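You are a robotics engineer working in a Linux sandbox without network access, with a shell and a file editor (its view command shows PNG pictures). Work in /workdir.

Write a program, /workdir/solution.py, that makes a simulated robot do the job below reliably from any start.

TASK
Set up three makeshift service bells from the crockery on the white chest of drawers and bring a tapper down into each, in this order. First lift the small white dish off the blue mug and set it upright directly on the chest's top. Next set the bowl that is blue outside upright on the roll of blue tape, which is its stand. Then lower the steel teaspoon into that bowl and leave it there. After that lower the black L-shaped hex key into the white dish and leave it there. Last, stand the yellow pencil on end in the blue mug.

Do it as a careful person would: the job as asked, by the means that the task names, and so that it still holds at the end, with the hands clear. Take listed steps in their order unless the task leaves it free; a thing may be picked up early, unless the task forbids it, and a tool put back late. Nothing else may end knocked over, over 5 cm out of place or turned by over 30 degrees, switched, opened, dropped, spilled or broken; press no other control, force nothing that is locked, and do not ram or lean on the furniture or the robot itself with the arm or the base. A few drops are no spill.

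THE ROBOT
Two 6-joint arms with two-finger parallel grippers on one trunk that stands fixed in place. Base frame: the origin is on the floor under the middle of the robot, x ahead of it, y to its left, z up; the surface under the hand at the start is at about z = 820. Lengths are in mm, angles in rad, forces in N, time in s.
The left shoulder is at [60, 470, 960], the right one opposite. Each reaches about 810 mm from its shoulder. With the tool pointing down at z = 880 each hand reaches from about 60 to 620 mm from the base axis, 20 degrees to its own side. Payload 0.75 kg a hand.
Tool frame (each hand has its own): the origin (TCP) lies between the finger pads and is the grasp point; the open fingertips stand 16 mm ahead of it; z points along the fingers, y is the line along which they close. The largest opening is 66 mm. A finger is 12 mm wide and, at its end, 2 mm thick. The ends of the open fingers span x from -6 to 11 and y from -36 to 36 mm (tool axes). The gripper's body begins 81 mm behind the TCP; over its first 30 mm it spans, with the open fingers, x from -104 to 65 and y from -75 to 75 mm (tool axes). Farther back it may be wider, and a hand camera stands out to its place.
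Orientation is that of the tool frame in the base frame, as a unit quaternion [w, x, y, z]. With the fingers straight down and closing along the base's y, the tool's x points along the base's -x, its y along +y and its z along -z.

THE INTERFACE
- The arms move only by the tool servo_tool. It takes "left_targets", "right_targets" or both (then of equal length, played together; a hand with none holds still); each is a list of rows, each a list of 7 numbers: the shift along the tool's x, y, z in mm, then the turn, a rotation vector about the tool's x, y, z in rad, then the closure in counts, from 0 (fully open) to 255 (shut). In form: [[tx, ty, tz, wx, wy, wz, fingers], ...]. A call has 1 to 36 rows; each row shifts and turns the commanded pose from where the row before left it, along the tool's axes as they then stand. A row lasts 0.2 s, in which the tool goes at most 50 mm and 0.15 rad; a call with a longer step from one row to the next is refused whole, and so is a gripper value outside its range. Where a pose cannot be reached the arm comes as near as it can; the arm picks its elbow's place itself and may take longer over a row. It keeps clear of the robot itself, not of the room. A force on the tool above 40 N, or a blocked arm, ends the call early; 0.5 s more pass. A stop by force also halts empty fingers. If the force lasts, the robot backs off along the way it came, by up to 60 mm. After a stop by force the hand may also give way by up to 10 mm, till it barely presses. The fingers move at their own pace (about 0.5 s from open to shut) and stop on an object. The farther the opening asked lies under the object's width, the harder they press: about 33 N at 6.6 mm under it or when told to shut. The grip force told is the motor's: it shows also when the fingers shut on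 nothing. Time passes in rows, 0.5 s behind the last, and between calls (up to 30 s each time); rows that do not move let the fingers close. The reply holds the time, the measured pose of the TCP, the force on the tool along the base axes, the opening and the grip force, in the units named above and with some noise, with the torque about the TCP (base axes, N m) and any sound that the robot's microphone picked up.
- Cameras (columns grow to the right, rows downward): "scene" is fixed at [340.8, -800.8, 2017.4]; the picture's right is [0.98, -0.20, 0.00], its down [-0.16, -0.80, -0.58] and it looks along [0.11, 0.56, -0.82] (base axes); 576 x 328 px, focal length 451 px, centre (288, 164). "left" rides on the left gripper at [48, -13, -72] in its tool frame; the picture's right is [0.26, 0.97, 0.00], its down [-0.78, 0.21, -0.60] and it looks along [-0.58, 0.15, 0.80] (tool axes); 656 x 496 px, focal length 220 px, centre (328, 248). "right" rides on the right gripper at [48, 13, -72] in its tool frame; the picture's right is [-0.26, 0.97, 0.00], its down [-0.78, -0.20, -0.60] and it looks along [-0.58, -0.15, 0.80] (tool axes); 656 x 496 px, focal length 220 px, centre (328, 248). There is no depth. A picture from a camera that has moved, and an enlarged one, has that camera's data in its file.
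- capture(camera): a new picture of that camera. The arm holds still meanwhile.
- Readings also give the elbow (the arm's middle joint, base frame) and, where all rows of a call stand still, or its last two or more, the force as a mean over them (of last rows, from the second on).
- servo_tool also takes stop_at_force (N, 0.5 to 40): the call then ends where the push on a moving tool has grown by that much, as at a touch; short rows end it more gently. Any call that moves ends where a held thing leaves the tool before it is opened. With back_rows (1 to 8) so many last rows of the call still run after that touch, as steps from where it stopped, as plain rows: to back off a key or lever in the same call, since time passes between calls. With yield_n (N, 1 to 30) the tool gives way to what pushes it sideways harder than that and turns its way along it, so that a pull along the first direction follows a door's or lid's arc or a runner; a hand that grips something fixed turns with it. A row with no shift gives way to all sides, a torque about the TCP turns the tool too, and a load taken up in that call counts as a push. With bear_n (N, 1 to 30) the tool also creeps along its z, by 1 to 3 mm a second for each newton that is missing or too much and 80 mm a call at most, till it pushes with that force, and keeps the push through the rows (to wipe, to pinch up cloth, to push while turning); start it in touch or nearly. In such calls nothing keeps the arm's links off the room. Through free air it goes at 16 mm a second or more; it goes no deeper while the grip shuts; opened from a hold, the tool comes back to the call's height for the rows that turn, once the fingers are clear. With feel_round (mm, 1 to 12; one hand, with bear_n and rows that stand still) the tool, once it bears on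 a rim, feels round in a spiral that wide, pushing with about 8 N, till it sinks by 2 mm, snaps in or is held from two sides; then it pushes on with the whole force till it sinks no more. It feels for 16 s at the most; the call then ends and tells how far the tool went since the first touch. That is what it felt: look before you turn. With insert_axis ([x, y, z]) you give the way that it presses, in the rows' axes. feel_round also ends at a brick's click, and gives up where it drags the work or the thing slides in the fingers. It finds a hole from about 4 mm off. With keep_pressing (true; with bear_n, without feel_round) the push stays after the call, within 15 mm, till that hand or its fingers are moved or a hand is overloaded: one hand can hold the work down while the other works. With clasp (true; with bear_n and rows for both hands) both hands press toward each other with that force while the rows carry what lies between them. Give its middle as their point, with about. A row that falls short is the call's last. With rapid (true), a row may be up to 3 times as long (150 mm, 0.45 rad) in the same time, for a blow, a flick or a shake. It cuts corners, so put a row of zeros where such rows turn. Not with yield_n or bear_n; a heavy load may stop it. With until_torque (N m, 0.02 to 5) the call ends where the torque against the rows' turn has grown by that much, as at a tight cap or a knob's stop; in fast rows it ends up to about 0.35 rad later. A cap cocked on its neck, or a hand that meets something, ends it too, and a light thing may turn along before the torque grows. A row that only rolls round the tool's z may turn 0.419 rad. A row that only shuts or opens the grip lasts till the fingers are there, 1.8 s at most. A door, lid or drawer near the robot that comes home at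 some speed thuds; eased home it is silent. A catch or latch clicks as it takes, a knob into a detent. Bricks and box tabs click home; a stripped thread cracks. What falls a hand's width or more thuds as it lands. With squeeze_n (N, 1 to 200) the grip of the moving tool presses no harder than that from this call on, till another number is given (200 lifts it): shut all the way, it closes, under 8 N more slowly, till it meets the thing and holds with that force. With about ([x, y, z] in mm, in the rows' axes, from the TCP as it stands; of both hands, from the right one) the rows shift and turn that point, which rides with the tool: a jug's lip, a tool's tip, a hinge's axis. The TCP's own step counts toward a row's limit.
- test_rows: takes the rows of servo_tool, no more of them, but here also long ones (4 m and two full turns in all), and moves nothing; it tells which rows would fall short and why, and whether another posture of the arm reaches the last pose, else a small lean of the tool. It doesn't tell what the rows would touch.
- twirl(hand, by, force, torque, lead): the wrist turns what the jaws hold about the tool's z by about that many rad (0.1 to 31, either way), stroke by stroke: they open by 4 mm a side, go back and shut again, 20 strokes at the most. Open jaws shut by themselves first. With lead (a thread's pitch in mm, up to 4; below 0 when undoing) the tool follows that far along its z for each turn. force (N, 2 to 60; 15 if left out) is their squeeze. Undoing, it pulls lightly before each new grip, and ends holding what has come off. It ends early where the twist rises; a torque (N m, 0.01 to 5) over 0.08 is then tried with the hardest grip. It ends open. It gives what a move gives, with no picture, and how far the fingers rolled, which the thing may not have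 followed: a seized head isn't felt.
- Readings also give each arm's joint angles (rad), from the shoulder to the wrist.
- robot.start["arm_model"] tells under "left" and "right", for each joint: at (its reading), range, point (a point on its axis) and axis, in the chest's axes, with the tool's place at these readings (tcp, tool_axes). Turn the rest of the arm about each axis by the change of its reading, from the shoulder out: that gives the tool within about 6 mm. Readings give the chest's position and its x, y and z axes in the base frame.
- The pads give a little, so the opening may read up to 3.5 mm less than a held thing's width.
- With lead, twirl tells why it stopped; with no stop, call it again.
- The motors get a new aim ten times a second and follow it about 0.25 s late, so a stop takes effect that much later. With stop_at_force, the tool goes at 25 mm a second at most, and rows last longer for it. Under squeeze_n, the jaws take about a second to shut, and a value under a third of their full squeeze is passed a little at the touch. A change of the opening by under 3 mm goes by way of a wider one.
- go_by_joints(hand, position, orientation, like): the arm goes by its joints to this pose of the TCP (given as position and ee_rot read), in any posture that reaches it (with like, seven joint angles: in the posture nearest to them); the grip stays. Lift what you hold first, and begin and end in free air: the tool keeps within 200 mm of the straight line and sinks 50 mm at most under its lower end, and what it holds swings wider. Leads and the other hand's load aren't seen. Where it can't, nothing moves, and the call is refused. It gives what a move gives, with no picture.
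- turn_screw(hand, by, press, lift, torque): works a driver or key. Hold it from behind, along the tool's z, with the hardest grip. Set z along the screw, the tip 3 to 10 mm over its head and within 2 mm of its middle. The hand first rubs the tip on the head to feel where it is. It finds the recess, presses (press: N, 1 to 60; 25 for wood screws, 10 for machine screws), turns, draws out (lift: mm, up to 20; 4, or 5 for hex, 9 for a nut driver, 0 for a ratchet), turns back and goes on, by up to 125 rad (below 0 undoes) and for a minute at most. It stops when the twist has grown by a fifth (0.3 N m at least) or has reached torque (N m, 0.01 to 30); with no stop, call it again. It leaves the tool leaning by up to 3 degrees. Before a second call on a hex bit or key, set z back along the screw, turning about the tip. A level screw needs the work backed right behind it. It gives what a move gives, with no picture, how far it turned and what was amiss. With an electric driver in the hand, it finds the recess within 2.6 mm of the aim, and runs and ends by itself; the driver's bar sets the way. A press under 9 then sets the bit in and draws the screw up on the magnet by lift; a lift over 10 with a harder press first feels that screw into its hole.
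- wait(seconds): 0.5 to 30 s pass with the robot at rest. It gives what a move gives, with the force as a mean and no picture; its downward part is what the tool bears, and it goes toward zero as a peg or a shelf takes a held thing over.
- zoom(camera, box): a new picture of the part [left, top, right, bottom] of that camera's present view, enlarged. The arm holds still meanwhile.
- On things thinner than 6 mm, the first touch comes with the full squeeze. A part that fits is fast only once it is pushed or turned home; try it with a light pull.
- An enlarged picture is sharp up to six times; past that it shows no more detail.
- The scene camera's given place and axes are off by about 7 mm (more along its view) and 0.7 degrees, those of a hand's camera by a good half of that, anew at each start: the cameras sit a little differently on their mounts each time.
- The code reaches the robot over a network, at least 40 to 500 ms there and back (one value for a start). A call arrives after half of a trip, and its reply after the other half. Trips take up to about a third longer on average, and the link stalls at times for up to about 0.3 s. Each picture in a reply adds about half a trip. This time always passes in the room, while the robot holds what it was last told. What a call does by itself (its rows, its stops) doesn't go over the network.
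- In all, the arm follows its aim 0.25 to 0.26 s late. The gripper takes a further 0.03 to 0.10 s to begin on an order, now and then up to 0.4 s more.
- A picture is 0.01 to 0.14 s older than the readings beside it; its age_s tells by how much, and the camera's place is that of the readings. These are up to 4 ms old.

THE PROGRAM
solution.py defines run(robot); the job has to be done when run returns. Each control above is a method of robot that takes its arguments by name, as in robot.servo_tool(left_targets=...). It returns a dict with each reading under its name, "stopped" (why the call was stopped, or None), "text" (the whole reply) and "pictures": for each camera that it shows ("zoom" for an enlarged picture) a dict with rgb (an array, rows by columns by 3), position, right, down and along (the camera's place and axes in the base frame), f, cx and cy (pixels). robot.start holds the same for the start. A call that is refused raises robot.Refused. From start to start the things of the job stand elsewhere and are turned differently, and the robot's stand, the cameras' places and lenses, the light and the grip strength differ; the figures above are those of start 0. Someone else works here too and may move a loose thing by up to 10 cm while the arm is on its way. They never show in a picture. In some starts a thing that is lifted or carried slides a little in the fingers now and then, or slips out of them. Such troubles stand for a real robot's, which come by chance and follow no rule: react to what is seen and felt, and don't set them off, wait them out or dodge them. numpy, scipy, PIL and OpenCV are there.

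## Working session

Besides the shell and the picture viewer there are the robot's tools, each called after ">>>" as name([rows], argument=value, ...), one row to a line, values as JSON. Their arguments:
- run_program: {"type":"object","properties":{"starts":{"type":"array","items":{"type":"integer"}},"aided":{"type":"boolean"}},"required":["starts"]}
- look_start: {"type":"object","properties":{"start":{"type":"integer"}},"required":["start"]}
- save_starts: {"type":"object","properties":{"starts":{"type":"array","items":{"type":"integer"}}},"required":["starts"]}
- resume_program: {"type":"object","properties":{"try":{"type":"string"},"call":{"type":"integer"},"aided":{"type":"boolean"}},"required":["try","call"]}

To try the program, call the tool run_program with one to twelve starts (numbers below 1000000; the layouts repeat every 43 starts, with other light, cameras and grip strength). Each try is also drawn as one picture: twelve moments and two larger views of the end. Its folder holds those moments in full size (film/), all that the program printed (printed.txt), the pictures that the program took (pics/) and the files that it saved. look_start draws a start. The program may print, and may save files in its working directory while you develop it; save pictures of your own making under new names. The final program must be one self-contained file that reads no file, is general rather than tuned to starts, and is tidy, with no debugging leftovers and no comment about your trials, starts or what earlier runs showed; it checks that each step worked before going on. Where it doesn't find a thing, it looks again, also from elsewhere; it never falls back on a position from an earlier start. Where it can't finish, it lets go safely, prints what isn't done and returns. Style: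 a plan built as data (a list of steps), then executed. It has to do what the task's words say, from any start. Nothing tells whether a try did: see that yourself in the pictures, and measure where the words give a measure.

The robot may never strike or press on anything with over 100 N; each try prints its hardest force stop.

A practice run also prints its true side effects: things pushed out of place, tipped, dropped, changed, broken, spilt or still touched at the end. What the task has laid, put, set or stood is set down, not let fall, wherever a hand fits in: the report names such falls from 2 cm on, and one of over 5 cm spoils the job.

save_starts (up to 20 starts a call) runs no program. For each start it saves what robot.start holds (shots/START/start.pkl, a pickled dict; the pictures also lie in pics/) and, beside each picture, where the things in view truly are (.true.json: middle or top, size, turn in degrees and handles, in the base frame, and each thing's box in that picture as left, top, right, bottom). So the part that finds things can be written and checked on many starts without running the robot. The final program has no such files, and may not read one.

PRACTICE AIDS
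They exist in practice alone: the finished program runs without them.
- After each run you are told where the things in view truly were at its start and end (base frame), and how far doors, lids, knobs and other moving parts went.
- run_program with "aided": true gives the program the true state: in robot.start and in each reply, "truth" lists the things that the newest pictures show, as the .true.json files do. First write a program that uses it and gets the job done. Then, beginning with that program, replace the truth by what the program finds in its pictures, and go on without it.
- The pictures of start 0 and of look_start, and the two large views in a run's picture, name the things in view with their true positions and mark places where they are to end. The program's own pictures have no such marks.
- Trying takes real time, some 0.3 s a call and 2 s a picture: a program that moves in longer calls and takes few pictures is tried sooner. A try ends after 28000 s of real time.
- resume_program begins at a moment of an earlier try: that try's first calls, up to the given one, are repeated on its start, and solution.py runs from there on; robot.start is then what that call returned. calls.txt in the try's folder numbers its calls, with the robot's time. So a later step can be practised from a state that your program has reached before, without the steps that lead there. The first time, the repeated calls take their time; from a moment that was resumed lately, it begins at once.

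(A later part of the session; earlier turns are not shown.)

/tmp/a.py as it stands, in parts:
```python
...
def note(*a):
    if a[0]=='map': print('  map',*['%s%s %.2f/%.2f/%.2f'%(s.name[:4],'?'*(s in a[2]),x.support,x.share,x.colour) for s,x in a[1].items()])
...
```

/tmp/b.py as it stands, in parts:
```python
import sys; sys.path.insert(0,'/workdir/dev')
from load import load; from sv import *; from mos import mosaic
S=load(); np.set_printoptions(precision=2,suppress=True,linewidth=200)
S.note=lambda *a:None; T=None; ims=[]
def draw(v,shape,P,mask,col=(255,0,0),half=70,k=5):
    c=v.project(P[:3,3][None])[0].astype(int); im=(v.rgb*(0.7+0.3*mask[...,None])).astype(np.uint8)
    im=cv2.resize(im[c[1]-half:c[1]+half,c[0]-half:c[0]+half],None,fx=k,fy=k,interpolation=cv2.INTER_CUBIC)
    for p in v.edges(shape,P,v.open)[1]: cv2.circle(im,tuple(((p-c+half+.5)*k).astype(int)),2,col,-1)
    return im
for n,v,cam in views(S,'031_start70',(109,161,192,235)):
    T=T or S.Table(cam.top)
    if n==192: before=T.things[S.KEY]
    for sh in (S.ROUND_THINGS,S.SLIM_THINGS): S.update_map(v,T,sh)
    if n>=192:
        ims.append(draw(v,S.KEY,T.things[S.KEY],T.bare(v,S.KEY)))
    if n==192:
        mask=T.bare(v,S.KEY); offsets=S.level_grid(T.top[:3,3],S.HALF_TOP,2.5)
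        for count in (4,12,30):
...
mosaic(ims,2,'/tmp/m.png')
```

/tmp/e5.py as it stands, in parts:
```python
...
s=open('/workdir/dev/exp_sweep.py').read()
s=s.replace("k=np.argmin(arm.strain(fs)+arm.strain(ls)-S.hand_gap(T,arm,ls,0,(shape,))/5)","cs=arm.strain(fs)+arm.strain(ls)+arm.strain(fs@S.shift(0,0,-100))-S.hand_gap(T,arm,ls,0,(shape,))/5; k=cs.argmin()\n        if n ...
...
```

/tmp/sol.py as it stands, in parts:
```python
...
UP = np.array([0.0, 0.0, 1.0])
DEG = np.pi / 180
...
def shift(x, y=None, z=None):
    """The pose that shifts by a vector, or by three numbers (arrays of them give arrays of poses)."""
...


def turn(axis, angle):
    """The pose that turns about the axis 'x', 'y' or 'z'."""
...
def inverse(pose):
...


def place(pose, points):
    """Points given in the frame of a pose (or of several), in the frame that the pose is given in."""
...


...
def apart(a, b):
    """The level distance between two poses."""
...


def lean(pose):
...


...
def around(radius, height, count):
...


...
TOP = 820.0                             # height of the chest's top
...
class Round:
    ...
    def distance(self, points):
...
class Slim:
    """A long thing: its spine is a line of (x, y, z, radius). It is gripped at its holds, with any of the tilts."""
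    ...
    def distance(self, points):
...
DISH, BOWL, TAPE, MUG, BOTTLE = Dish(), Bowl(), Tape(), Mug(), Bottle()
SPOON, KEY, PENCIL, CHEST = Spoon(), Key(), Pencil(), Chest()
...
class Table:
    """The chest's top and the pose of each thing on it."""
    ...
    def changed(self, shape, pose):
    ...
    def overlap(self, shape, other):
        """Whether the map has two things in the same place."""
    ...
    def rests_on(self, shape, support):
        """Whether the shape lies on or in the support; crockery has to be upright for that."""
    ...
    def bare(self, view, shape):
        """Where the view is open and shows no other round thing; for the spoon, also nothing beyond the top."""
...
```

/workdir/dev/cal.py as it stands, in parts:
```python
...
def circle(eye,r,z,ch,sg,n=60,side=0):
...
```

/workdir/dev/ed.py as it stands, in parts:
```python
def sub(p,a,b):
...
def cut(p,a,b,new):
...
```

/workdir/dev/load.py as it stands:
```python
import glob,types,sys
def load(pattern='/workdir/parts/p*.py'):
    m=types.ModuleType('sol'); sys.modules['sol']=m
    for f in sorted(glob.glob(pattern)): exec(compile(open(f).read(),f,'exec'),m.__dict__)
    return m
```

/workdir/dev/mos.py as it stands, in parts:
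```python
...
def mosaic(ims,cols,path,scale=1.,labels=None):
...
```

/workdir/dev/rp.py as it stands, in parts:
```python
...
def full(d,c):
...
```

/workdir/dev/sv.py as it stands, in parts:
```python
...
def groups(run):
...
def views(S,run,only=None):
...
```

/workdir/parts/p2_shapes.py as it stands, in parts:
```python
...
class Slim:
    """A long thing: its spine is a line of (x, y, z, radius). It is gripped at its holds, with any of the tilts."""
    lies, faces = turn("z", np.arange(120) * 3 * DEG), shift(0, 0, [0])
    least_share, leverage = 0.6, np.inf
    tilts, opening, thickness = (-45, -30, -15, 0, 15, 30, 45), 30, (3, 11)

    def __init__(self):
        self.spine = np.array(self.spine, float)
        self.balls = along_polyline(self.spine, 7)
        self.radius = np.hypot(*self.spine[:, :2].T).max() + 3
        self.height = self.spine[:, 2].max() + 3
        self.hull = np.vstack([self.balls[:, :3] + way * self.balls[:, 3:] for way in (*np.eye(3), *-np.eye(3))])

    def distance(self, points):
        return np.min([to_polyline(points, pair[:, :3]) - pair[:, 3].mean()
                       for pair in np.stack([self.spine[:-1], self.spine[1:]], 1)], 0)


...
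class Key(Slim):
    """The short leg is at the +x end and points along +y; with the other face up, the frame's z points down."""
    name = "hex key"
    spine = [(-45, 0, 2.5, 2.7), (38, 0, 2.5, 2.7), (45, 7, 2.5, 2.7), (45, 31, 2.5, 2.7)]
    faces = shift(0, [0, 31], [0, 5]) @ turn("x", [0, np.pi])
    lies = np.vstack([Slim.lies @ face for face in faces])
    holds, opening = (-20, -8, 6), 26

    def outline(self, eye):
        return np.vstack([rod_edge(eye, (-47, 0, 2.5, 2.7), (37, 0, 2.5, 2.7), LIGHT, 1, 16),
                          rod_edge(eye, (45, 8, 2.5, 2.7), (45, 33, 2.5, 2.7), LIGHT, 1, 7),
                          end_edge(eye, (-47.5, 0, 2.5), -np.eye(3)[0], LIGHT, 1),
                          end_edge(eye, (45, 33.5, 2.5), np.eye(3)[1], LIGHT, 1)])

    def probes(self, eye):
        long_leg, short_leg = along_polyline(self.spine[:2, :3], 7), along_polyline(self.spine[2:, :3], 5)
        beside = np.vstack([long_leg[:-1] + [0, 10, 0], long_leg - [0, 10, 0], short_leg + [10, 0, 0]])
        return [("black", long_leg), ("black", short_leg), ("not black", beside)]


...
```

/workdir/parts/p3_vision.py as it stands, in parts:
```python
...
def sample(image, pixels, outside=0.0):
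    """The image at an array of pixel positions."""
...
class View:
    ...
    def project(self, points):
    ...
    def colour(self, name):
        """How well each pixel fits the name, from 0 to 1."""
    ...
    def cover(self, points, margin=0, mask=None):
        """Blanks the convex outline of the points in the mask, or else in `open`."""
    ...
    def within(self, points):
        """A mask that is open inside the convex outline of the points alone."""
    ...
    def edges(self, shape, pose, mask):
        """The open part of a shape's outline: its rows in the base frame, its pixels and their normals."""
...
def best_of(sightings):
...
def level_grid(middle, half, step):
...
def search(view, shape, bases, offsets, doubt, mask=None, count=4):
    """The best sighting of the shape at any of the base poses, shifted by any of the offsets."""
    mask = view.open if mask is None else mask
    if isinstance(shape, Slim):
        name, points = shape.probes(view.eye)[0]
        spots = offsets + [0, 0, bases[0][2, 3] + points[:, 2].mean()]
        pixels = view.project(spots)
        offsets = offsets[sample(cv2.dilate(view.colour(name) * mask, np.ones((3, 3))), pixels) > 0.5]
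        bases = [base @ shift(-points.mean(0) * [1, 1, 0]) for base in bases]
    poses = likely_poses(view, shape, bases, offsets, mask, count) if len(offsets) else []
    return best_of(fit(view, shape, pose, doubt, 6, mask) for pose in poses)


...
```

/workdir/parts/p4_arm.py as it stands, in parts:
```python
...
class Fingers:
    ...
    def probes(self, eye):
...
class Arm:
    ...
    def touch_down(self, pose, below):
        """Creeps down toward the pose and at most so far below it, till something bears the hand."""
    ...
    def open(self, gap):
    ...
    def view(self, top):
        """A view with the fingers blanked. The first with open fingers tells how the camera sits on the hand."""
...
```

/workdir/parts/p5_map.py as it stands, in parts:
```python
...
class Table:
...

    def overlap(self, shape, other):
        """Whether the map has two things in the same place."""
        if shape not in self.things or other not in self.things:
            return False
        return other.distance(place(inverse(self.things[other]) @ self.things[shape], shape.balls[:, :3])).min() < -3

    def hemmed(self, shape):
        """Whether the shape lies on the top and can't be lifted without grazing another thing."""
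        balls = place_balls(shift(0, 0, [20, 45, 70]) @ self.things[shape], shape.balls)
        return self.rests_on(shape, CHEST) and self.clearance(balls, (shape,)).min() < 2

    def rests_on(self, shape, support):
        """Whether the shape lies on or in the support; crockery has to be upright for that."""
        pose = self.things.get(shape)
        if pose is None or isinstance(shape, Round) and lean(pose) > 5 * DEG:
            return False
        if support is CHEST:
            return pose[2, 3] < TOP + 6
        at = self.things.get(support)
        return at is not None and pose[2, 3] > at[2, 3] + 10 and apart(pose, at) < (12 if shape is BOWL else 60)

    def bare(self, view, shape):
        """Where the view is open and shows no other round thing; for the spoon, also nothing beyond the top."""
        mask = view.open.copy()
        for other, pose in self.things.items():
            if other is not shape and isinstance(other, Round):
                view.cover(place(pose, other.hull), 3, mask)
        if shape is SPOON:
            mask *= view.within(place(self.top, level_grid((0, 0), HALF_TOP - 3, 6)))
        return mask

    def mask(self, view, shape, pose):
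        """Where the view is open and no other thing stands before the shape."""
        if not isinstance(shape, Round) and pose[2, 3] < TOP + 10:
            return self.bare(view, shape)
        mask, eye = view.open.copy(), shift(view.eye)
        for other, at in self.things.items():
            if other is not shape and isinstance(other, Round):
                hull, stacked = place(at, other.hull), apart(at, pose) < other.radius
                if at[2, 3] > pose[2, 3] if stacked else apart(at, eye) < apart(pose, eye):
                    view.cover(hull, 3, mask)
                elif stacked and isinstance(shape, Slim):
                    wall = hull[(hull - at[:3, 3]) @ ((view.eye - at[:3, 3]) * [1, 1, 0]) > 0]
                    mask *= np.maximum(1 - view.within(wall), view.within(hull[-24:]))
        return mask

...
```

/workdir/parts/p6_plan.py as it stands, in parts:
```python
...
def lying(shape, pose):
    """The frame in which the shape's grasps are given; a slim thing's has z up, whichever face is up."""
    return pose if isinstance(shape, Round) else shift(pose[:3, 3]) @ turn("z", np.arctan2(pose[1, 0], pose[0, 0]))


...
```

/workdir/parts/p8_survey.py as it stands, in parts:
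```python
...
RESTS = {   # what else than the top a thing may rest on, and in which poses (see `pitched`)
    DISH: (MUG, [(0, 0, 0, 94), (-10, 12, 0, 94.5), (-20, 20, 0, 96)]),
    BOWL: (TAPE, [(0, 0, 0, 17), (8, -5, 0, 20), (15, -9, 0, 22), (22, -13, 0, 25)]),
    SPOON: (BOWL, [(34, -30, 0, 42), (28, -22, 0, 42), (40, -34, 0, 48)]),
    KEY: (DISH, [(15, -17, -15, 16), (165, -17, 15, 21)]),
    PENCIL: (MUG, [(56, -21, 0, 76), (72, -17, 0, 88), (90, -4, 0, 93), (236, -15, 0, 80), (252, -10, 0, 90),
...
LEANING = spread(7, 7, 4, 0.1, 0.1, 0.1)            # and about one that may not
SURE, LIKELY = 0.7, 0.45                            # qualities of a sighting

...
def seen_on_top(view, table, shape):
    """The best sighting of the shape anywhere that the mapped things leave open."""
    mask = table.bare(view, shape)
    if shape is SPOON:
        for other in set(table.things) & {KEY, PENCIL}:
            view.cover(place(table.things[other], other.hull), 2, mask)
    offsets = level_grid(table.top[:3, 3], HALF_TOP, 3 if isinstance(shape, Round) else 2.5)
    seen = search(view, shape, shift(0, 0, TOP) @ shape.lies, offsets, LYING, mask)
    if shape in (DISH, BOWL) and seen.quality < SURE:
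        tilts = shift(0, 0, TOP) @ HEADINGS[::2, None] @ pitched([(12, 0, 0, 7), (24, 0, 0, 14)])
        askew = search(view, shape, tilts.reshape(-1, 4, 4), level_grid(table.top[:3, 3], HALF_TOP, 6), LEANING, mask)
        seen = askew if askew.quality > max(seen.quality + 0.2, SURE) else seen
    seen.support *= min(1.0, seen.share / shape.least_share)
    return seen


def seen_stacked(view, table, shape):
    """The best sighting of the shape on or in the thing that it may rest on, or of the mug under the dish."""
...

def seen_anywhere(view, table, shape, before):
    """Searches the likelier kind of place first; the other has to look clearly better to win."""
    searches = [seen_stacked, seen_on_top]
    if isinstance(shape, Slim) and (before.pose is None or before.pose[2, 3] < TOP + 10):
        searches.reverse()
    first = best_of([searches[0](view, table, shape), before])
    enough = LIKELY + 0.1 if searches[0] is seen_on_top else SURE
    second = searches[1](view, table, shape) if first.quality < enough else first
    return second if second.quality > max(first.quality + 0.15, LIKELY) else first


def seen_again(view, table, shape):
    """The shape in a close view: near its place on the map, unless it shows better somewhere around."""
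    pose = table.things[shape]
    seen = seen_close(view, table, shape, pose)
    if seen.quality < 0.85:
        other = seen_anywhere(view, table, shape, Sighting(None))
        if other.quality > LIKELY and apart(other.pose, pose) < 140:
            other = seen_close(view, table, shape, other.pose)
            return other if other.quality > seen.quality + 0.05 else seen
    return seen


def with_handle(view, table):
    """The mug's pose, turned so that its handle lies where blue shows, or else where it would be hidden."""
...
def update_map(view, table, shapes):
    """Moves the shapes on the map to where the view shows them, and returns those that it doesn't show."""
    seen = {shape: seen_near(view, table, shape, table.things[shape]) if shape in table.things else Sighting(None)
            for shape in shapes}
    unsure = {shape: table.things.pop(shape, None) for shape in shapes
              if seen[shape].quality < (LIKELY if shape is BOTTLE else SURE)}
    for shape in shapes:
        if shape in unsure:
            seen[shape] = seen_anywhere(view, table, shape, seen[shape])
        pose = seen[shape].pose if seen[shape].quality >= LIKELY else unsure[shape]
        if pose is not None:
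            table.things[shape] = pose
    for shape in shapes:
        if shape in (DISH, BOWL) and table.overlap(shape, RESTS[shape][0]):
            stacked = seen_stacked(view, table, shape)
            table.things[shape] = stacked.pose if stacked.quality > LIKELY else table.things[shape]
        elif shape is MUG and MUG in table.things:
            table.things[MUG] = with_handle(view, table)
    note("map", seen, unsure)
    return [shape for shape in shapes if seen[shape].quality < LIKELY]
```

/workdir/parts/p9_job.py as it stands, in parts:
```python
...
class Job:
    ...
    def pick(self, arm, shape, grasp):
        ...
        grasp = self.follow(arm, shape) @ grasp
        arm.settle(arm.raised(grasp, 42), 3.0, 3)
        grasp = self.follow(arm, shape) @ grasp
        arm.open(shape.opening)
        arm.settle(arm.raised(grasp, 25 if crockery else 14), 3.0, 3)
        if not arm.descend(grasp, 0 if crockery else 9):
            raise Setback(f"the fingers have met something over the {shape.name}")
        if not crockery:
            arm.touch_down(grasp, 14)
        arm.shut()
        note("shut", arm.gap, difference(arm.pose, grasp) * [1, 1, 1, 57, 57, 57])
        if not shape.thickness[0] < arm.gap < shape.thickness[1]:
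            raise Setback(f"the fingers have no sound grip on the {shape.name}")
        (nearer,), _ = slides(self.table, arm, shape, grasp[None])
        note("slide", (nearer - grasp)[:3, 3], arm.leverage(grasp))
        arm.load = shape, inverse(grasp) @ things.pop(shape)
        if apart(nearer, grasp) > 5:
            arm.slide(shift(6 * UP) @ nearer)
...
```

View /tmp/m.png

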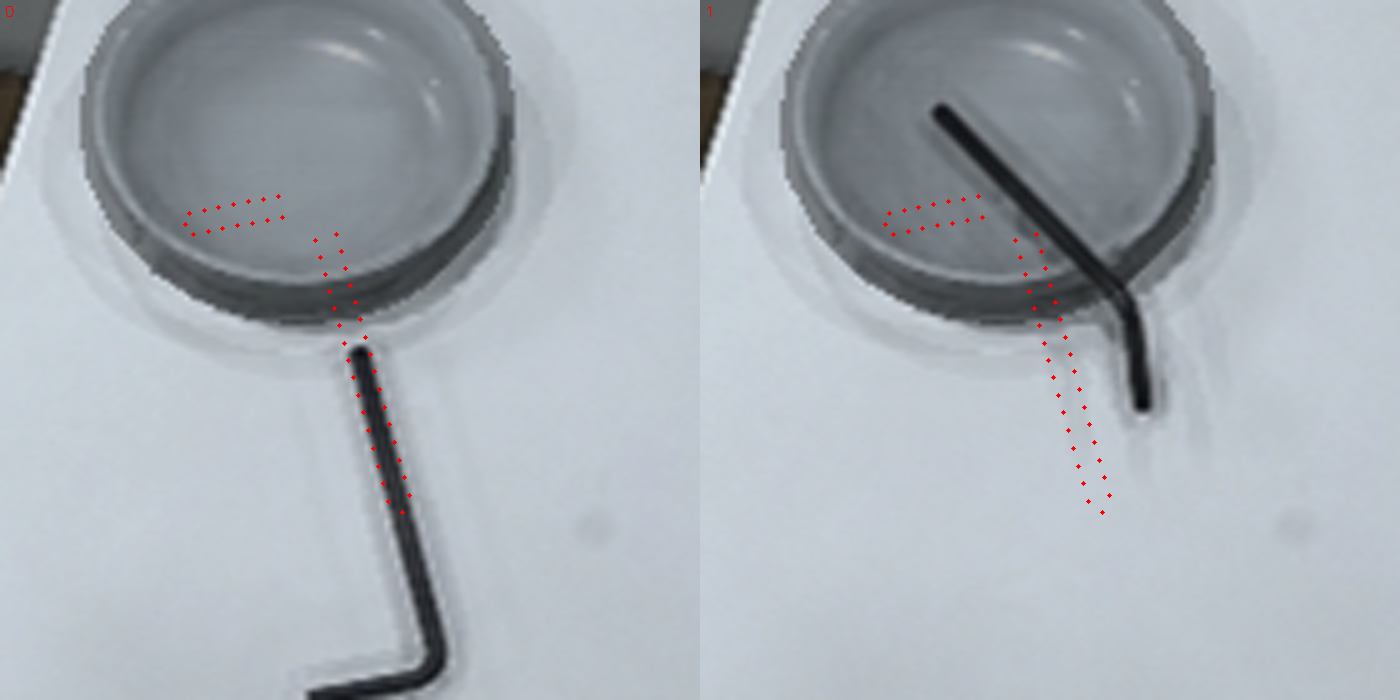

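```bash
cd /workdir && cat dev/ed.py && cat dev/exp_sweep.py && python - <<'E'
import sys; sys.path.insert(0,'dev')
from ed import *
sub('p3_vision','''        name, points = shape.probes(view.eye)[0]
        spots = offsets + [0, 0, bases[0][2, 3] + points[:, 2].mean()]
        pixels = view.project(spots)
        offsets = offsets[sample(cv2.dilate(view.colour(name) * mask, np.ones((3, 3))), pixels) > 0.5]
        bases = [base @ shift(-points.mean(0) * [1, 1, 0]) for base in bases]
''','''        name, points = shape.probes(view.eye)[0]
        middles = place(bases, points).mean(1)
        pixels = view.project(offsets + middles.mean(0) * UP)
        offsets = offsets[sample(cv2.dilate(view.colour(name) * mask, np.ones((3, 3))), pixels) > 0.5]
        bases = shift(-middles * [1, 1, 0]) @ bases
''')
E
python /tmp/b.py
```

```text
def sub(p,a,b):
    p='/workdir/parts/'+p.removesuffix('.py')+'.py'; s=open(p).read(); assert s.count(a)==1,(p,s.count(a),a); open(p,'w').write(s.replace(a,b))
def cut(p,a,b,new):
    p='/workdir/parts/'+p.removesuffix('.py')+'.py'; s=open(p).read(); i=s.index(a); j=s.index(b,i) if b else len(s); open(p,'w').write(s[:i]+new+s[j:])
import numpy as np
def patch(cases):
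  def p(S,px,note):
    DEG=S.DEG; attempt=S.Job.attempt; done=set()
    def hem(job,step):
        shape=step.thing
        if shape.name not in cases or shape in done: return attempt(job,step)
        done.add(shape); other,r=cases[shape.name]; other=getattr(S,other); T=job.table; c=T.things[other][:3,3]*[1,1,0]+820*S.UP
        opts=[]
        for a in np.arange(24)*15*DEG:
            u=np.array([np.cos(a),np.sin(a),0]); poses=(S.shift(c+u*(r+55))@S.turn('z',a+np.array([1,-1])*np.pi/2))
            balls=S.place_balls(poses,shape.balls); g=S.Goal(poses,S.crowding(T.clearance(balls,(shape,),floor=False)-4)+S.crowding(T.margin(balls[...,:3]).min(1)-10))
            m=S.direct_move(T,job.arms,shape,g); opts.append((m.cost,a,m,g,u))
        _,a,m,g,u=min(opts,key=lambda o:o[0]); note('MOVE',shape.name,m.arm.hand,'%.1f'%m.cost,'HEM','tilt 0')
        job.pick(m.arm,shape,m.grasp); job.lower(m.arm,job.hover(m.arm,g),30); job.let_go(m.arm,c); job.survey()
        P=S.lying(shape,T.things[shape]); d=S.apart(P,T.things[other]); arm=m.arm; side=np.sign(P[:3,1]@-u)
        fs=P@S.shift(0,-13*side,0)@S.turn('x',side*np.array([25,25,25,25,10,10,10,10])*DEG)@S.turn('y',np.pi)@S.turn('z',np.arange(8)*np.pi/2)@S.shift(-S.FINGERTIP)
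        ls=S.shift(-u*(d-r+8))@fs; cs=arm.strain(fs)+arm.strain(ls)+arm.strain(fs@S.shift(0,0,-100))-S.hand_gap(T,arm,ls,0,(shape,))/5; k=cs.argmin()
        if not np.isfinite(cs[k]): return True
        bs=S.best_sweep; S.best_sweep=lambda *x:(arm,fs[k],ls[k])
        try: job.sweep(shape)
        finally: S.best_sweep=bs
        return True
    S.Job.attempt=hem
  return p
4 1.0 1.0 0.94285715 [403.99 226.34 825.02] [ 0.44 -0.9  -0.  ]
12 1.0 1.0 0.94285715 [403.99 226.34 825.02] [ 0.44 -0.9  -0.  ]
30 1.0 1.0 0.94285715 [403.99 226.34 825.02] [ 0.44 -0.9  -0.  ]
```

```bash
cd /workdir && python - <<'E'
import sys; sys.path.insert(0,'dev')
from ed import *
sub('p2_shapes','''    lies, faces = turn("z", np.arange(120) * 3 * DEG), shift(0, 0, [0])
    least_share, leverage = 0.6, np.inf
''','''    lies, faces = turn("z", np.arange(120) * 3 * DEG), shift(0, 0, [0])
    rolls = (0,)    # about its length, in degrees, when one end is off the ground
    least_share, leverage = 0.6, np.inf
''')
sub('p2_shapes','''    holds, opening = (-20, -8, 6), 26
''','''    rolls = (0, -30, -65, -115, -150, 180)
    holds, opening = (-32, -20, -8, 6), 26
''') if False else sub('p2_shapes','''    holds, opening = (-20, -8, 6), 26
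''','''    rolls = (0, -30, -65, -115, -150, 180)
    holds, opening = (-20, -8, 6), 26
''')
sub('p8_survey','''def seen_anywhere(view, table, shape, before):''','''def seen_over_rim(view, table, shape):
    """The best sighting of a slim thing that lies on the dish's rim, with one end down or across it."""
    length, sightings = np.ptp(shape.spine[:, 0]), []
    offsets = level_grid(table.things[DISH][:3, 3], np.full(2, DISH.radius + length / 2), 2.5)
    for rise, roll in product((-40, -30, -20, 0, 20, 30, 40), shape.rolls):
        pose = turn("y", -np.arcsin(rise / length)) @ turn("x", roll * DEG)
        pose = shift(0, 0, TOP + (3 + abs(rise) / 2 if rise else DISH.height)) @ pose
        if place(pose, shape.spine[:, :3])[:, 2].min() > TOP - 5:
            mask = table.mask(view, shape, shift(0, 0, DISH.height) @ table.things[DISH])
            sightings.append(search(view, shape, Slim.lies @ pose, offsets, LEANING, mask, 2))
    return best_of(sightings)


def seen_anywhere(view, table, shape, before):''')
E
cat >> /tmp/b.py <<'E'
import time
for n,v,cam in views(S,'031_start70',(235,)):
    if n!=235: continue
    t=time.time(); s=S.seen_over_rim(v,T,S.KEY); print(time.time()-t,s.support,s.share,s.colour,s.pose[:3,3],s.pose[:3,0],s.pose[:3,1], S.place(s.pose,S.KEY.spine[:,:3]))
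    ims.append(draw(v,S.KEY,s.pose,v.open))
    for sh in (S.SPOON,S.PENCIL):
        t=time.time(); s=S.seen_over_rim(v,T,sh); print(time.time()-t,s.quality)
mosaic(ims,3,'/tmp/m.png',0.7)
E
python /tmp/b.py
```

```text
4 1.0 1.0 0.94285715 [403.99 226.34 825.02] [ 0.44 -0.9  -0.  ]
12 1.0 1.0 0.94285715 [403.99 226.34 825.02] [ 0.44 -0.9  -0.  ]
30 1.0 1.0 0.94285715 [403.99 226.34 825.02] [ 0.44 -0.9  -0.  ]
28.15001392364502 0.9988225593240048 0.9629629629629629 0.94285715 [368.69 296.01 838.22] [ 0.7  -0.66  0.26] [ 0.11 -0.25 -0.96] [[338.78 327.56 826.35]
 [397.19 272.61 847.77]
 [402.92 266.21 842.85]
 [405.67 260.16 819.79]]
13.537551403045654 0.544902914254985
0.1063997745513916 0.0
```

View /tmp/m.png

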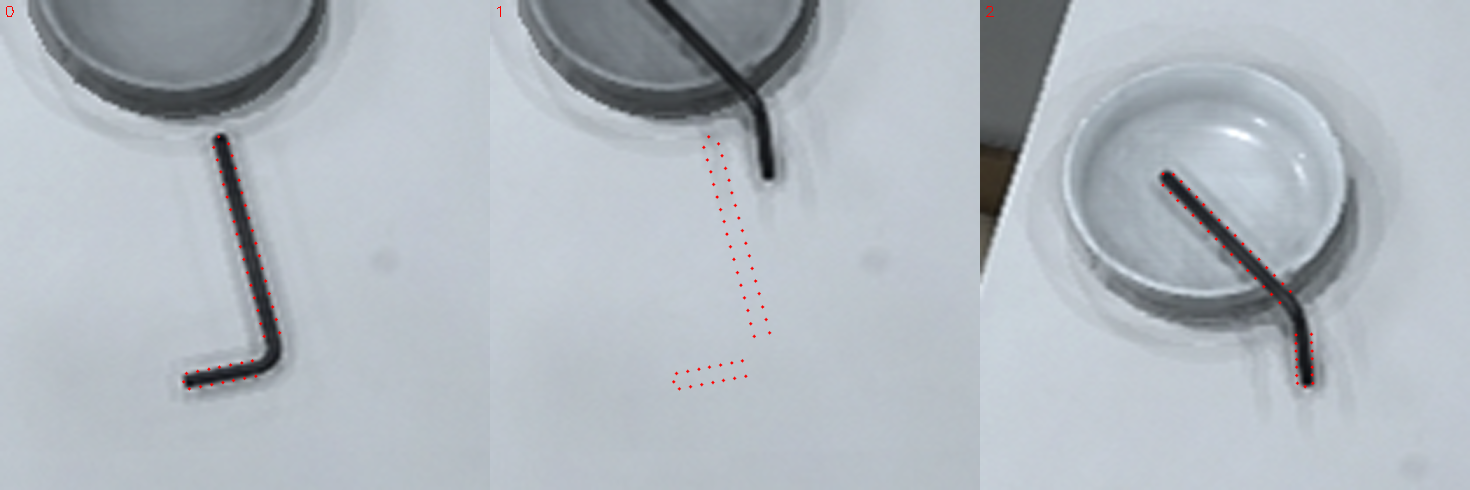

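```bash
cd /workdir && python - <<'E'
import sys; sys.path.insert(0,'dev')
from ed import *
cut('p8_survey','def seen_over_rim','def seen_anywhere','''def seen_over_rim(view, table, shape):
    """The best sighting of a slim thing that lies on the dish's rim, with one end down or across it."""
    length, mask, sightings = np.ptp(shape.spine[:, 0]), table.bare(view, shape, DISH), []
    offsets = level_grid(table.things[DISH][:3, 3], np.full(2, DISH.radius + length / 2), 3)
    for rise, roll in product((-36, -23, 0, 23, 36), shape.rolls):
        pose = turn("y", -np.arcsin(rise / length)) @ turn("x", roll * DEG)
        pose = shift(0, 0, TOP + (3 + abs(rise) / 2 if rise else DISH.height)) @ pose
        if place(pose, shape.spine[:, :3])[:, 2].min() > TOP - 5:
            sightings.append(search(view, shape, Slim.lies[::2] @ pose, offsets, LEANING, mask, 2))
    return best_of(sightings)


''')
sub('p8_survey','''    """Searches the likelier kind of place first; the other has to look clearly better to win."""
    searches = [seen_stacked, seen_on_top]
    if isinstance(shape, Slim) and (before.pose is None or before.pose[2, 3] < TOP + 10):
        searches.reverse()
    first = best_of([searches[0](view, table, shape), before])
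    enough = LIKELY + 0.1 if searches[0] is seen_on_top else SURE
    second = searches[1](view, table, shape) if first.quality < enough else first
    return second if second.quality > max(first.quality + 0.15, LIKELY) else first
''','''    """Searches the likelier kinds of place first; another has to look clearly better to win."""
    searches = [seen_stacked, seen_on_top]
    if isinstance(shape, Slim) and (before.pose is None or before.pose[2, 3] < TOP + 10):
        searches.reverse()
    best = best_of([searches[0](view, table, shape), before])
    if best.quality < (FAIR if searches[0] is seen_on_top else SURE):
        other = searches[1](view, table, shape)
        best = other if other.quality > max(best.quality + 0.15, LIKELY) else best
    if isinstance(shape, Slim) and DISH in table.things and best.quality < (FAIR if shape is SPOON else SURE):
        other = seen_over_rim(view, table, shape)
        best = other if other.quality > max(best.quality + 0.15, SURE) else best
    return best
''')
sub('p8_survey','SURE, LIKELY = 0.7, 0.45                            # qualities of a sighting','SURE, FAIR, LIKELY = 0.7, 0.55, 0.45                # qualities of a sighting')
sub('p8_survey','''    if shape is SPOON:
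        for other in set(table.things) & {KEY, PENCIL}:
            view.cover(place(table.things[other], other.hull), 2, mask)
''','')
sub('p8_survey','''    seen.support *= min(1.0, seen.share / shape.least_share)
''','''    if isinstance(shape, Slim) and seen.quality and table.changed(shape, seen.pose).overlap(shape, DISH):
        seen.support /= 2
    seen.support *= min(1.0, seen.share / shape.least_share)
''')
sub('p5_map','''    def bare(self, view, shape):
        """Where the view is open and shows no other round thing; for the spoon, also nothing beyond the top."""
        mask = view.open.copy()
        for other, pose in self.things.items():
            if other is not shape and isinstance(other, Round):
''','''    def bare(self, view, shape, under=None):
        """Where the view shows no other round thing but one under the shape; for the faint spoon, nothing else."""
        mask = view.open.copy()
        for other, pose in self.things.items():
            if other not in (shape, under) and (isinstance(other, Round) or shape is SPOON):
''')
sub('p5_map','shape.balls[:, :3])).min() < -3','shape.balls[:, :3])).min() < 0')
sub('p5_map','''        at = self.things.get(support)
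        return at is not None and pose[2, 3] > at[2, 3] + 10 and apart(pose, at) < (12 if shape is BOWL else 60)
''','''        at = self.things.get(support)
        if at is None or pose[2, 3] < at[2, 3] + 0.4 * support.height:
            return False
        if shape is KEY:
            return apart(pose @ shift(KEY.spine[2:, :3].mean(0)), at) < DISH.radius - 5     # its short leg is inside
        return apart(pose, at) < (12 if shape is BOWL else 60)
''')
sub('p6_plan','''    """The frame in which the shape's grasps are given; a slim thing's has z up, whichever face is up."""
    return pose if isinstance(shape, Round) else shift(pose[:3, 3]) @ turn("z", np.arctan2(pose[1, 0], pose[0, 0]))
''','''    """The frame in which the shape's grasps are given; a slim thing's is rolled till its z points most nearly up."""
    if isinstance(shape, Round):
        return pose
    axis = shift(0, 0, shape.spine[0, 2])
    return pose @ axis @ turn("x", np.arctan2(-pose[2, 1], pose[2, 2])) @ inverse(axis)
''')
sub('p9_job','''            arm.touch_down(grasp, 14)
''','''            arm.touch_down(grasp, 14 if self.table.rests_on(shape, CHEST) else 4)
''')
E
python - <<'E'
import sys; sys.path.insert(0,'/workdir/dev')
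from load import load; import numpy as np
S=load(); np.set_printoptions(precision=2,suppress=True)
for roll in (0,-30,-115,180):
    P=S.shift(1,2,820)@S.turn('z',1)@S.turn('y',.3)@S.turn('x',roll*S.DEG); print(S.lying(S.KEY,P)[:3].ravel())
print(S.lying(S.KEY,S.shift(0,0,820)@S.KEY.faces[1]))
E
```

```text
[  0.52  -0.84   0.16   1.     0.8    0.54   0.25   2.    -0.3    0.
   0.96 820.  ]
[  0.52  -0.84   0.16  -0.11   0.8    0.54   0.25   2.59  -0.3    0.
   0.96 819.68]
[  0.52  -0.84   0.16  -1.47   0.8    0.54   0.25   2.34  -0.3    0.
   0.96 816.6 ]
[  0.52  -0.84   0.16   0.2    0.8    0.54   0.25   0.76  -0.3   -0.
   0.96 815.22]
[[  1.   0.   0.   0.]
 [  0.   1.   0.  31.]
 [  0.   0.   1. 820.]
 [  0.   0.   0.   1.]]
```

```bash
cd /workdir && nproc && python - <<'E'
import sys; sys.path.insert(0,'dev')
from ed import *
sub('p5_map','return pose[2, 3] < TOP + 6','return pose[2, 3] < TOP + 8')
E
cat > dev/treg.py <<'E'
"""Re-maps the surveys of recorded runs from their pictures."""
import os; os.environ['OMP_NUM_THREADS']='1'; os.environ['OPENBLAS_NUM_THREADS']='1'
import sys,time; sys.path.insert(0,'/workdir/dev')
from load import load; from sv import *
from multiprocessing import Pool
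cv2.setNumThreads(1)
def one(run):
    S=load(); S.note=lambda *a:None; T=None; out=[]; d='/workdir/runs/'+run
    rim=S.seen_over_rim
    def spy(v,t,s):
        t0=time.time(); x=rim(v,t,s); out.append('[rim %s %.2f %.0fs]'%(s.name[:3],x.quality,time.time()-t0)); return x
    S.seen_over_rim=spy
    ns=[int(os.path.basename(g[0]).split('_')[0]) for g in groups(run)]
    ns=[n for k,n in enumerate(ns) if k==0 or not any(os.path.exists(d+'/pics/%03d_%s.png'%(n-1,h)) for h in('left','right'))]
    for n,v,cam in views(S,run,ns):
        T=T or S.Table(cam.top); miss=[]
        for sh in (S.ROUND_THINGS,S.SLIM_THINGS): miss+=S.update_map(v,T,sh)
        out.append(''.join('x' if T.rests_on(p.thing,p.support) else '.' for p in S.PLAN)+''.join('-'+s.name[:3] for s in miss if s is not S.BOTTLE))
    return run+' '+' '.join(out)
if __name__=='__main__':
    runs=[os.path.basename(d) for p in sys.argv[1:] for d in sorted(glob.glob('/workdir/runs/'+p))]
    with Pool(int(os.environ.get('J',4))) as p:
        for r in p.imap(one,runs): print(r,flush=True)
E
time python dev/treg.py '031_*' '030_*'
```

```text
2
031_start70 ..... x.... xx... [rim spo 0.61 7s] xxx.. xxx.. [rim hex 1.00 25s] xxx.. xxx.. xxx..
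031_start71 ..... ..... x.... xx... xxx.. xxxx. xxxxx
031_start72 ..... x.... xx... [rim spo 0.55 9s] xxx.. [rim spo 0.67 10s] xxxx. [rim spo 0.62 11s] xxxxx
031_start73 ..... x.... xx... [rim spo 0.63 13s] xx...-spo [rim spo 0.55 8s] xx.x.-spo [rim pen 0.75 3s] [rim spo 0.56 9s] xxxx.
031_start74 ..... x.... x.... xx... xxx.. xxxx. xxxxx
031_start86 ..... x.... xx... [rim spo 0.51 9s] xx... xx.x. xx.xx
031_start87 ..... x.... x.... xx... xxx.. xxxx. xxxxx
031_start88 ..... x.... x.... x.... x.... x.x.. x.xx. x.xxx
031_start89 ..... x.... x.... xx... [rim spo 0.35 8s] xxx.. [rim hex 1.00 15s] [rim spo 0.45 7s] xxxx. [rim spo 0.43 7s] xxxx. [rim spo 0.45 7s] xxxxx
031_start90 ..... x.... [rim hex 0.35 25s] x....-hex xx... xx... xx... xx.x. xx.xx
031_start91 ..... x.... x.... xx... xxx.. xxxx. xxxxx
031_start92 ..... x.... xx... xx... xx... xx... xx... xxx.. [rim hex 0.88 28s] xxx.. xxx.x xxx.x
030_start51 ..... x.... x.... xx... [rim spo 0.57 7s] xx... xxx.. xxxx. xxxxx
Still running in the background as job /tmp/bash_jobs.1000/22e089ed1856 (pid 7742).
```

```bash
cd /workdir && kill -- -$(cat /tmp/bash_jobs.1000/22e089ed1856/pid); tail -n +14 /tmp/bash_jobs.1000/22e089ed1856/stdout; cat >> dev/sv.py <<'E'
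def surveys(run):
    d='/workdir/runs/'+run; ns=[int(os.path.basename(g[0]).split('_')[0]) for g in groups(run)]
    return [n for k,n in enumerate(ns) if k==0 or not any(os.path.exists(d+'/pics/%03d_%s.png'%(n-1,h)) for h in('left','right'))]
def draw(v,items,centre,half=100,k=3):
    c=v.project(np.asarray(centre,float)[None])[0].astype(int); pad=300
    im=np.pad(v.rgb,((pad,pad),(pad,pad),(0,0)))[c[1]-half+pad:c[1]+half+pad,c[0]-half+pad:c[0]+half+pad]
    im=cv2.resize(im,None,fx=k,fy=k,interpolation=cv2.INTER_CUBIC)
    for (shape,P),col in zip(items,[(255,0,0),(0,200,0),(255,0,255),(0,200,200)]):
        if P is not None:
            for p in v.edges(shape,P,v.open)[1]: cv2.circle(im,tuple(((p-c+half+.5)*k).astype(int)),1,col,-1)
    return im
E
cat > /tmp/c.py <<'E'
import os; os.environ['OMP_NUM_THREADS']='1'; os.environ['OPENBLAS_NUM_THREADS']='1'
import sys; sys.path.insert(0,'/workdir/dev')
from load import load; from sv import *; from mos import mosaic
S=load(); np.set_printoptions(precision=1,suppress=True,linewidth=200); S.note=lambda *a:None; ims=[]
def d(s): return 'none' if s.pose is None else '%.2f/%.2f/%.2f q%.2f %s x%s y%s'%(s.support,s.share,s.colour,s.quality,s.pose[:3,3],s.pose[:3,0],s.pose[:3,1])
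for run,shape,ks in [('031_start92',S.KEY,[-3]),('031_start89',S.KEY,[-3]),('031_start73',S.PENCIL,[-1]),('031_start72',S.SPOON,[-2]),('031_start90',S.KEY,[2]),('031_start88',S.BOWL,[4])]:
    ns=surveys(run); T=None
    for n,v,cam in views(S,run,[ns[k] for k in ks]):
        T=T or S.Table(cam.top); S.update_map(v,T,S.ROUND_THINGS)
        if n==ns[0]: continue
        if shape is S.BOWL:
            print(run,T.things[S.BOWL][:3,3],T.things[S.TAPE][:3,3],S.lean(T.things[S.BOWL])/S.DEG); ims.append(draw(v,[(S.BOWL,T.things[S.BOWL]),(S.TAPE,T.things[S.TAPE])],T.things[S.BOWL][:3,3],100,2.5)); continue
        a=S.seen_over_rim(v,T,shape); b=S.seen_stacked(v,T,shape); c=S.seen_on_top(v,T,shape); print(run,n,'dish',T.things[S.DISH][:3,3],'\n rim',d(a),'\n st ',d(b),'\n top',d(c))
        ims.append(draw(v,[(shape,a.pose),(shape,b.pose),(shape,c.pose)],T.things[S.DISH][:3,3],100,2.5))
mosaic(ims,3,'/tmp/m.png')
E
time python /tmp/c.py
```

```text
030_start51 ..... x.... x.... xx... [rim spo 0.57 7s] xx... xxx.. xxxx. xxxxx
030_start52 ..... x.... x.... xx... xxx.. xxx.. xxxx. xxxxx
031_start92 324 dish [370.5  75.1 820. ] 
 rim 0.88/1.00/0.79 q0.88 [358.9  75.3 835.3] x[ 0.  -1.  -0.1] y[1.  0.  0.1] 
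 st  1.00/0.80/0.17 q0.22 [358.2  89.5 837.3] x[ 0.  -1.  -0.2] y[1. 0. 0.] 
 top 0.41/0.70/0.70 q0.38 [ 739.1 -355.5  820. ] x[-0.4 -0.9  0. ] y[ 0.9 -0.4  0. ]
031_start89 219 dish [375.8 -52.8 820.1] 
 rim 1.00/1.00/0.94 q1.00 [393.7 -44.4 841. ] x[-0.9  0.3 -0.3] y[-0.3 -1.  -0. ] 
 st  1.00/1.00/0.94 q1.00 [394.5 -41.4 836.2] x[-0.9  0.3 -0.3] y[-0.3 -1.  -0. ] 
 top 0.79/0.67/0.60 q0.63 [747.1 276.8 820. ] x[-0.  1. -0.] y[-1. -0.  0.]
031_start73 241 dish [363.6   4.9 820. ] 
 rim 0.93/0.47/0.60 q0.75 [468.4  31.7 840.7] x[ 0.   1.  -0.2] y[-1.  0. -0.] 
 st  1.00/0.62/0.87 q1.00 [461.3 -65.4 896.4] x[ 0.1 -0.6 -0.8] y[ 1.   0.2 -0. ] 
 top 0.86/0.62/0.51 q0.59 [470.9  77.4 820. ] x[ 0.  1. -0.] y[-1.  0. -0.]
031_start72 226 dish [359.9 106.1 820. ] 
 rim 0.66/1.00/0.61 q0.53 [339.6  82.8 839.7] x[-0.2 -0.9  0.4] y[ 1.  -0.2  0. ] 
 st  0.79/1.00/0.46 q0.48 [641.  212.6 884.9] x[-0.2  0.8 -0.6] y[-1.  -0.2  0.1] 
 top 0.20/0.38/0.63 q0.17 [391.6 111.4 820. ] x[-0.2 -1.   0. ] y[ 1.  -0.2  0. ]
031_start90 108 dish [ 358.7 -277.4  820. ] 
 rim 0.61/1.00/0.43 q0.35 [ 406.3 -290.7  840.8] x[-0.2 -0.9  0.5] y[-0.9 -0.1 -0.5] 
 st  none 
 top 0.42/0.67/0.55 q0.31 [ 729.  -354.3  820. ] x[-0.5 -0.9  0. ] y[ 0.9 -0.5  0. ]
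031_start88 [552.5  93.3 837. ] [553.4  91.7 820. ] 0.22189227369951503
real	2m50.870s
user	2m51.371s
sys	0m5.460s
```

View /tmp/m.png

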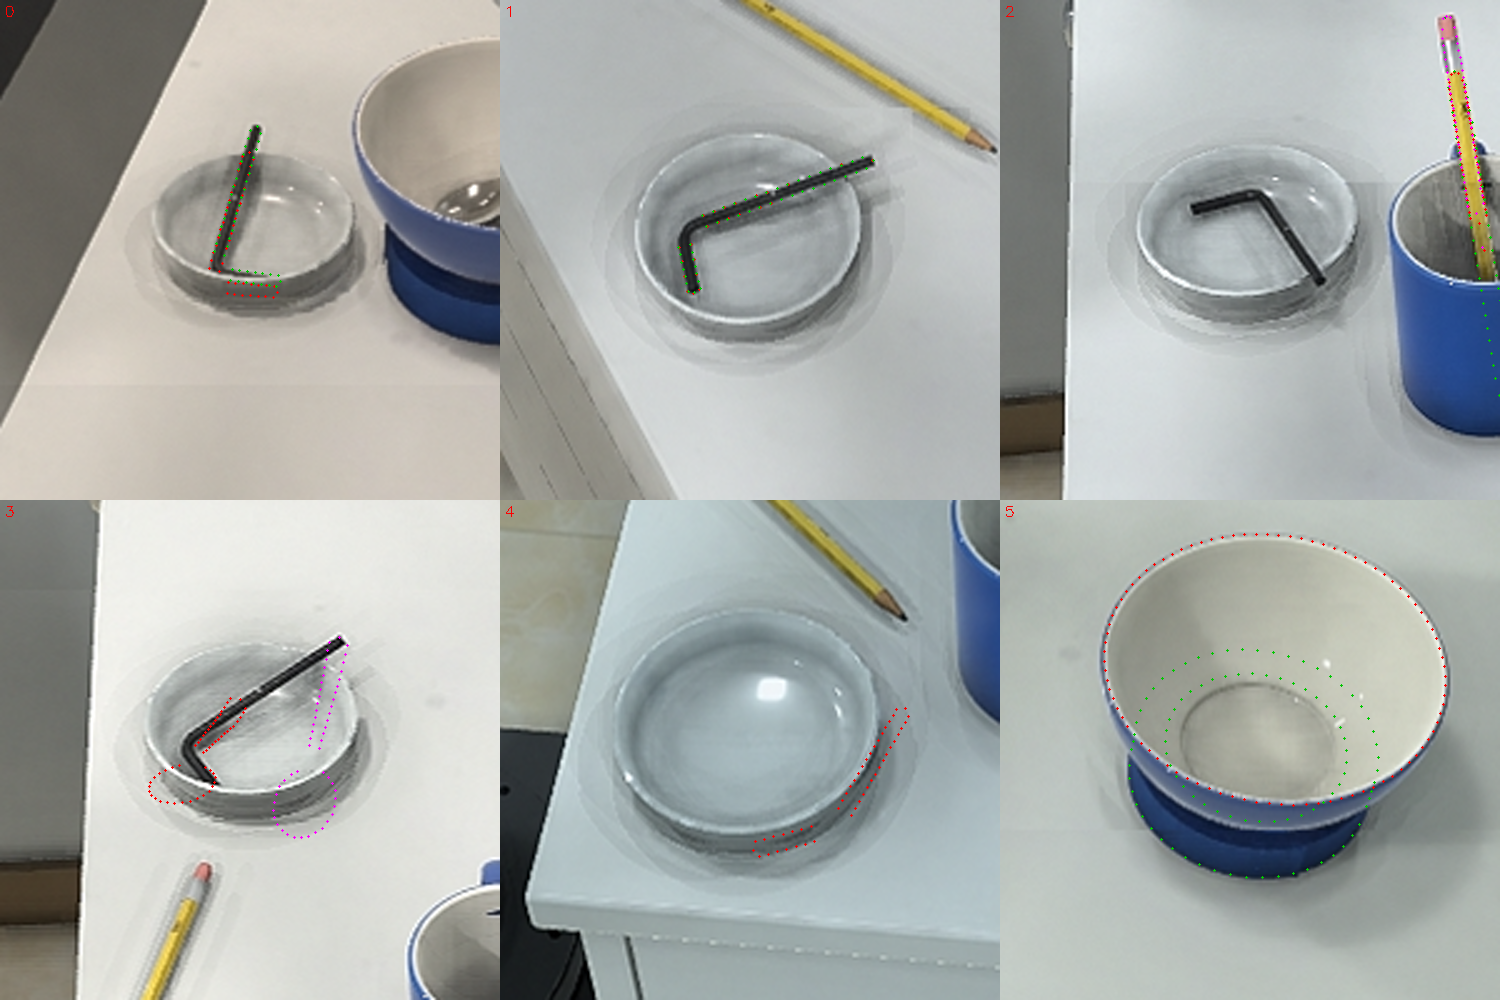

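```bash
cd /workdir && python - <<'E'
import sys; sys.path.insert(0,'dev')
from ed import *
cut('p8_survey','def seen_over_rim','def seen_again','''def seen_over_rim(view, table, shape):
    """The best sighting of a slim thing that lies on the dish's rim, with one end down or across it."""
    dish, length, sightings = table.things[DISH], np.ptp(shape.spine[:, 0]), []
    mask = table.bare(view, shape, DISH) * table.mask(view, shape, shift(DISH.height * UP) @ dish)
    offsets = level_grid(dish[:3, 3], np.full(2, DISH.radius + length / 2), 3)
    for rise, roll in product((-36, -23, 0, 23, 36), shape.rolls):
        pose = turn("y", -np.arcsin(rise / length)) @ turn("x", roll * DEG)
        pose = shift(0, 0, TOP + (3 + abs(rise) / 2 if rise else DISH.height)) @ pose
        if place(pose, shape.spine[:, :3])[:, 2].min() > TOP - 5:
            sightings.append(search(view, shape, Slim.lies[::2] @ pose, offsets, LEANING, mask, 2))
    return best_of(seen for seen in sightings if seen.quality and table.depth(shape, seen.pose, DISH) > -10)


def seen_anywhere(view, table, shape, before):
    """Searches the likelier kinds of place first; another has to look clearly better to win."""
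    height = 0 if before.pose is None else before.pose[2, 3] - TOP
    searches = [(seen_stacked, LIKELY), (seen_on_top, LIKELY)]
    if isinstance(shape, Slim) and height < 10:
        searches.reverse()
    if isinstance(shape, Slim) and height < 35 and table.rests_on(DISH, CHEST):
        searches.append((seen_over_rim, SURE))
    best = best_of([searches[0][0](view, table, shape), before])
    for seen_there, least in searches[1:]:
        if best.quality < SURE:
            other = seen_there(view, table, shape)
            best = other if other.quality > max(best.quality + 0.15, least) else best
    return best


''')
sub('p8_survey','SURE, FAIR, LIKELY = 0.7, 0.55, 0.45                # qualities of a sighting','SURE, LIKELY = 0.7, 0.45                            # qualities of a sighting')
sub('p8_survey','table.changed(shape, seen.pose).overlap(shape, DISH):','table.depth(shape, seen.pose, DISH) > 0:')
sub('p8_survey','if shape in (DISH, BOWL) and table.overlap(shape, RESTS[shape][0]):','if shape in (DISH, BOWL) and shape in table.things and table.depth(shape, table.things[shape], RESTS[shape][0]) > 0:')
cut('p8_survey','    for shape in shapes:\n        if shape in (DISH, BOWL) and shape in','    note("map"','''    for shape in set(shapes) & set(table.things):
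        if shape in (DISH, BOWL) and table.depth(shape, table.things[shape], RESTS[shape][0]) > 0:
            stacked = seen_stacked(view, table, shape)
            table.things[shape] = stacked.pose if stacked.quality > LIKELY else table.things[shape]
        elif shape is MUG:
            table.things[MUG] = with_handle(view, table)
''')
sub('p8_survey','for shape in set(shapes) & set(table.things):','for shape in filter(table.things.__contains__, shapes):') if False else sub('p8_survey','for shape in set(shapes) & set(table.things):','for shape in [shape for shape in shapes if shape in table.things]:')
cut('p5_map','    def overlap','    def hemmed','''    def depth(self, shape, pose, other):
        """How deep the shape's core at this pose would lie in another thing; below 0, how far off it."""
        if other not in self.things:
            return -np.inf
        return -other.distance(place(inverse(self.things[other]) @ pose, shape.balls[:, :3])).min()

''')
sub('p5_map','''        """Where the view shows no other round thing but one under the shape; for the faint spoon, nothing else."""''','''        """Where the view shows no round thing but the shape and the one under it.

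        A slim shape is sought against the top alone, and the faint spoon also apart from the other slim things.
        """''')
sub('p5_map','''        if shape is SPOON:
            mask *=''','''        if isinstance(shape, Slim):
            mask *=''')
sub('p5_map','''                    mask *= np.maximum(1 - view.within(wall), view.within(hull[-24:]))''','''                    mouth = place(at, around(other.section[-1, 0] - other.half, other.height, 24))
                    mask *= np.maximum(1 - view.within(wall), view.within(mouth))''')
E
time python /tmp/c.py
```

```text
031_start92 324 dish [370.5  75.1 820. ] 
 rim 0.97/0.72/0.70 q0.91 [359.5  74.2 843.5] x[ 0.1 -1.   0. ] y[ 0.9  0.1 -0.5] 
 st  0.92/0.67/0.64 q0.78 [358.3  74.9 833.8] x[ 0.  -1.  -0.2] y[ 1.  0. -0.] 
 top none
031_start89 219 dish [375.8 -52.8 820.1] 
 rim 1.00/1.00/0.94 q1.00 [393.7 -44.4 841. ] x[-0.9  0.3 -0.3] y[-0.3 -1.  -0. ] 
 st  1.00/1.00/0.94 q1.00 [394.5 -41.4 836.2] x[-0.9  0.3 -0.3] y[-0.3 -1.  -0. ] 
 top none
031_start73 241 dish [363.6   4.9 820. ] 
 rim none 
 st  1.00/0.61/0.87 q1.00 [461.3 -64.4 895.7] x[ 0.1 -0.6 -0.8] y[ 1.   0.2 -0. ] 
 top 0.86/0.62/0.51 q0.59 [470.9  77.4 820. ] x[ 0.  1. -0.] y[-1.  0. -0.]
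031_start72 226 dish [359.9 106.1 820. ] 
 rim 0.70/0.91/0.64 q0.59 [359.4 108.4 842.9] x[-0.6 -0.8  0.1] y[ 0.8 -0.6 -0. ] 
 st  0.71/1.00/0.53 q0.50 [632.3 214.4 880.2] x[ 0.6  0.6 -0.5] y[-0.8  0.6 -0.1] 
 top 0.20/0.38/0.63 q0.17 [391.6 111.4 820. ] x[-0.2 -1.   0. ] y[ 1.  -0.2  0. ]
031_start90 108 dish [ 358.7 -277.4  820. ] 
 rim none 
 st  none 
 top none
031_start88 [552.5  93.3 837. ] [553.4  91.7 820. ] 0.22189227369951503
real	2m17.185s
user	2m20.656s
sys	0m4.404s
```

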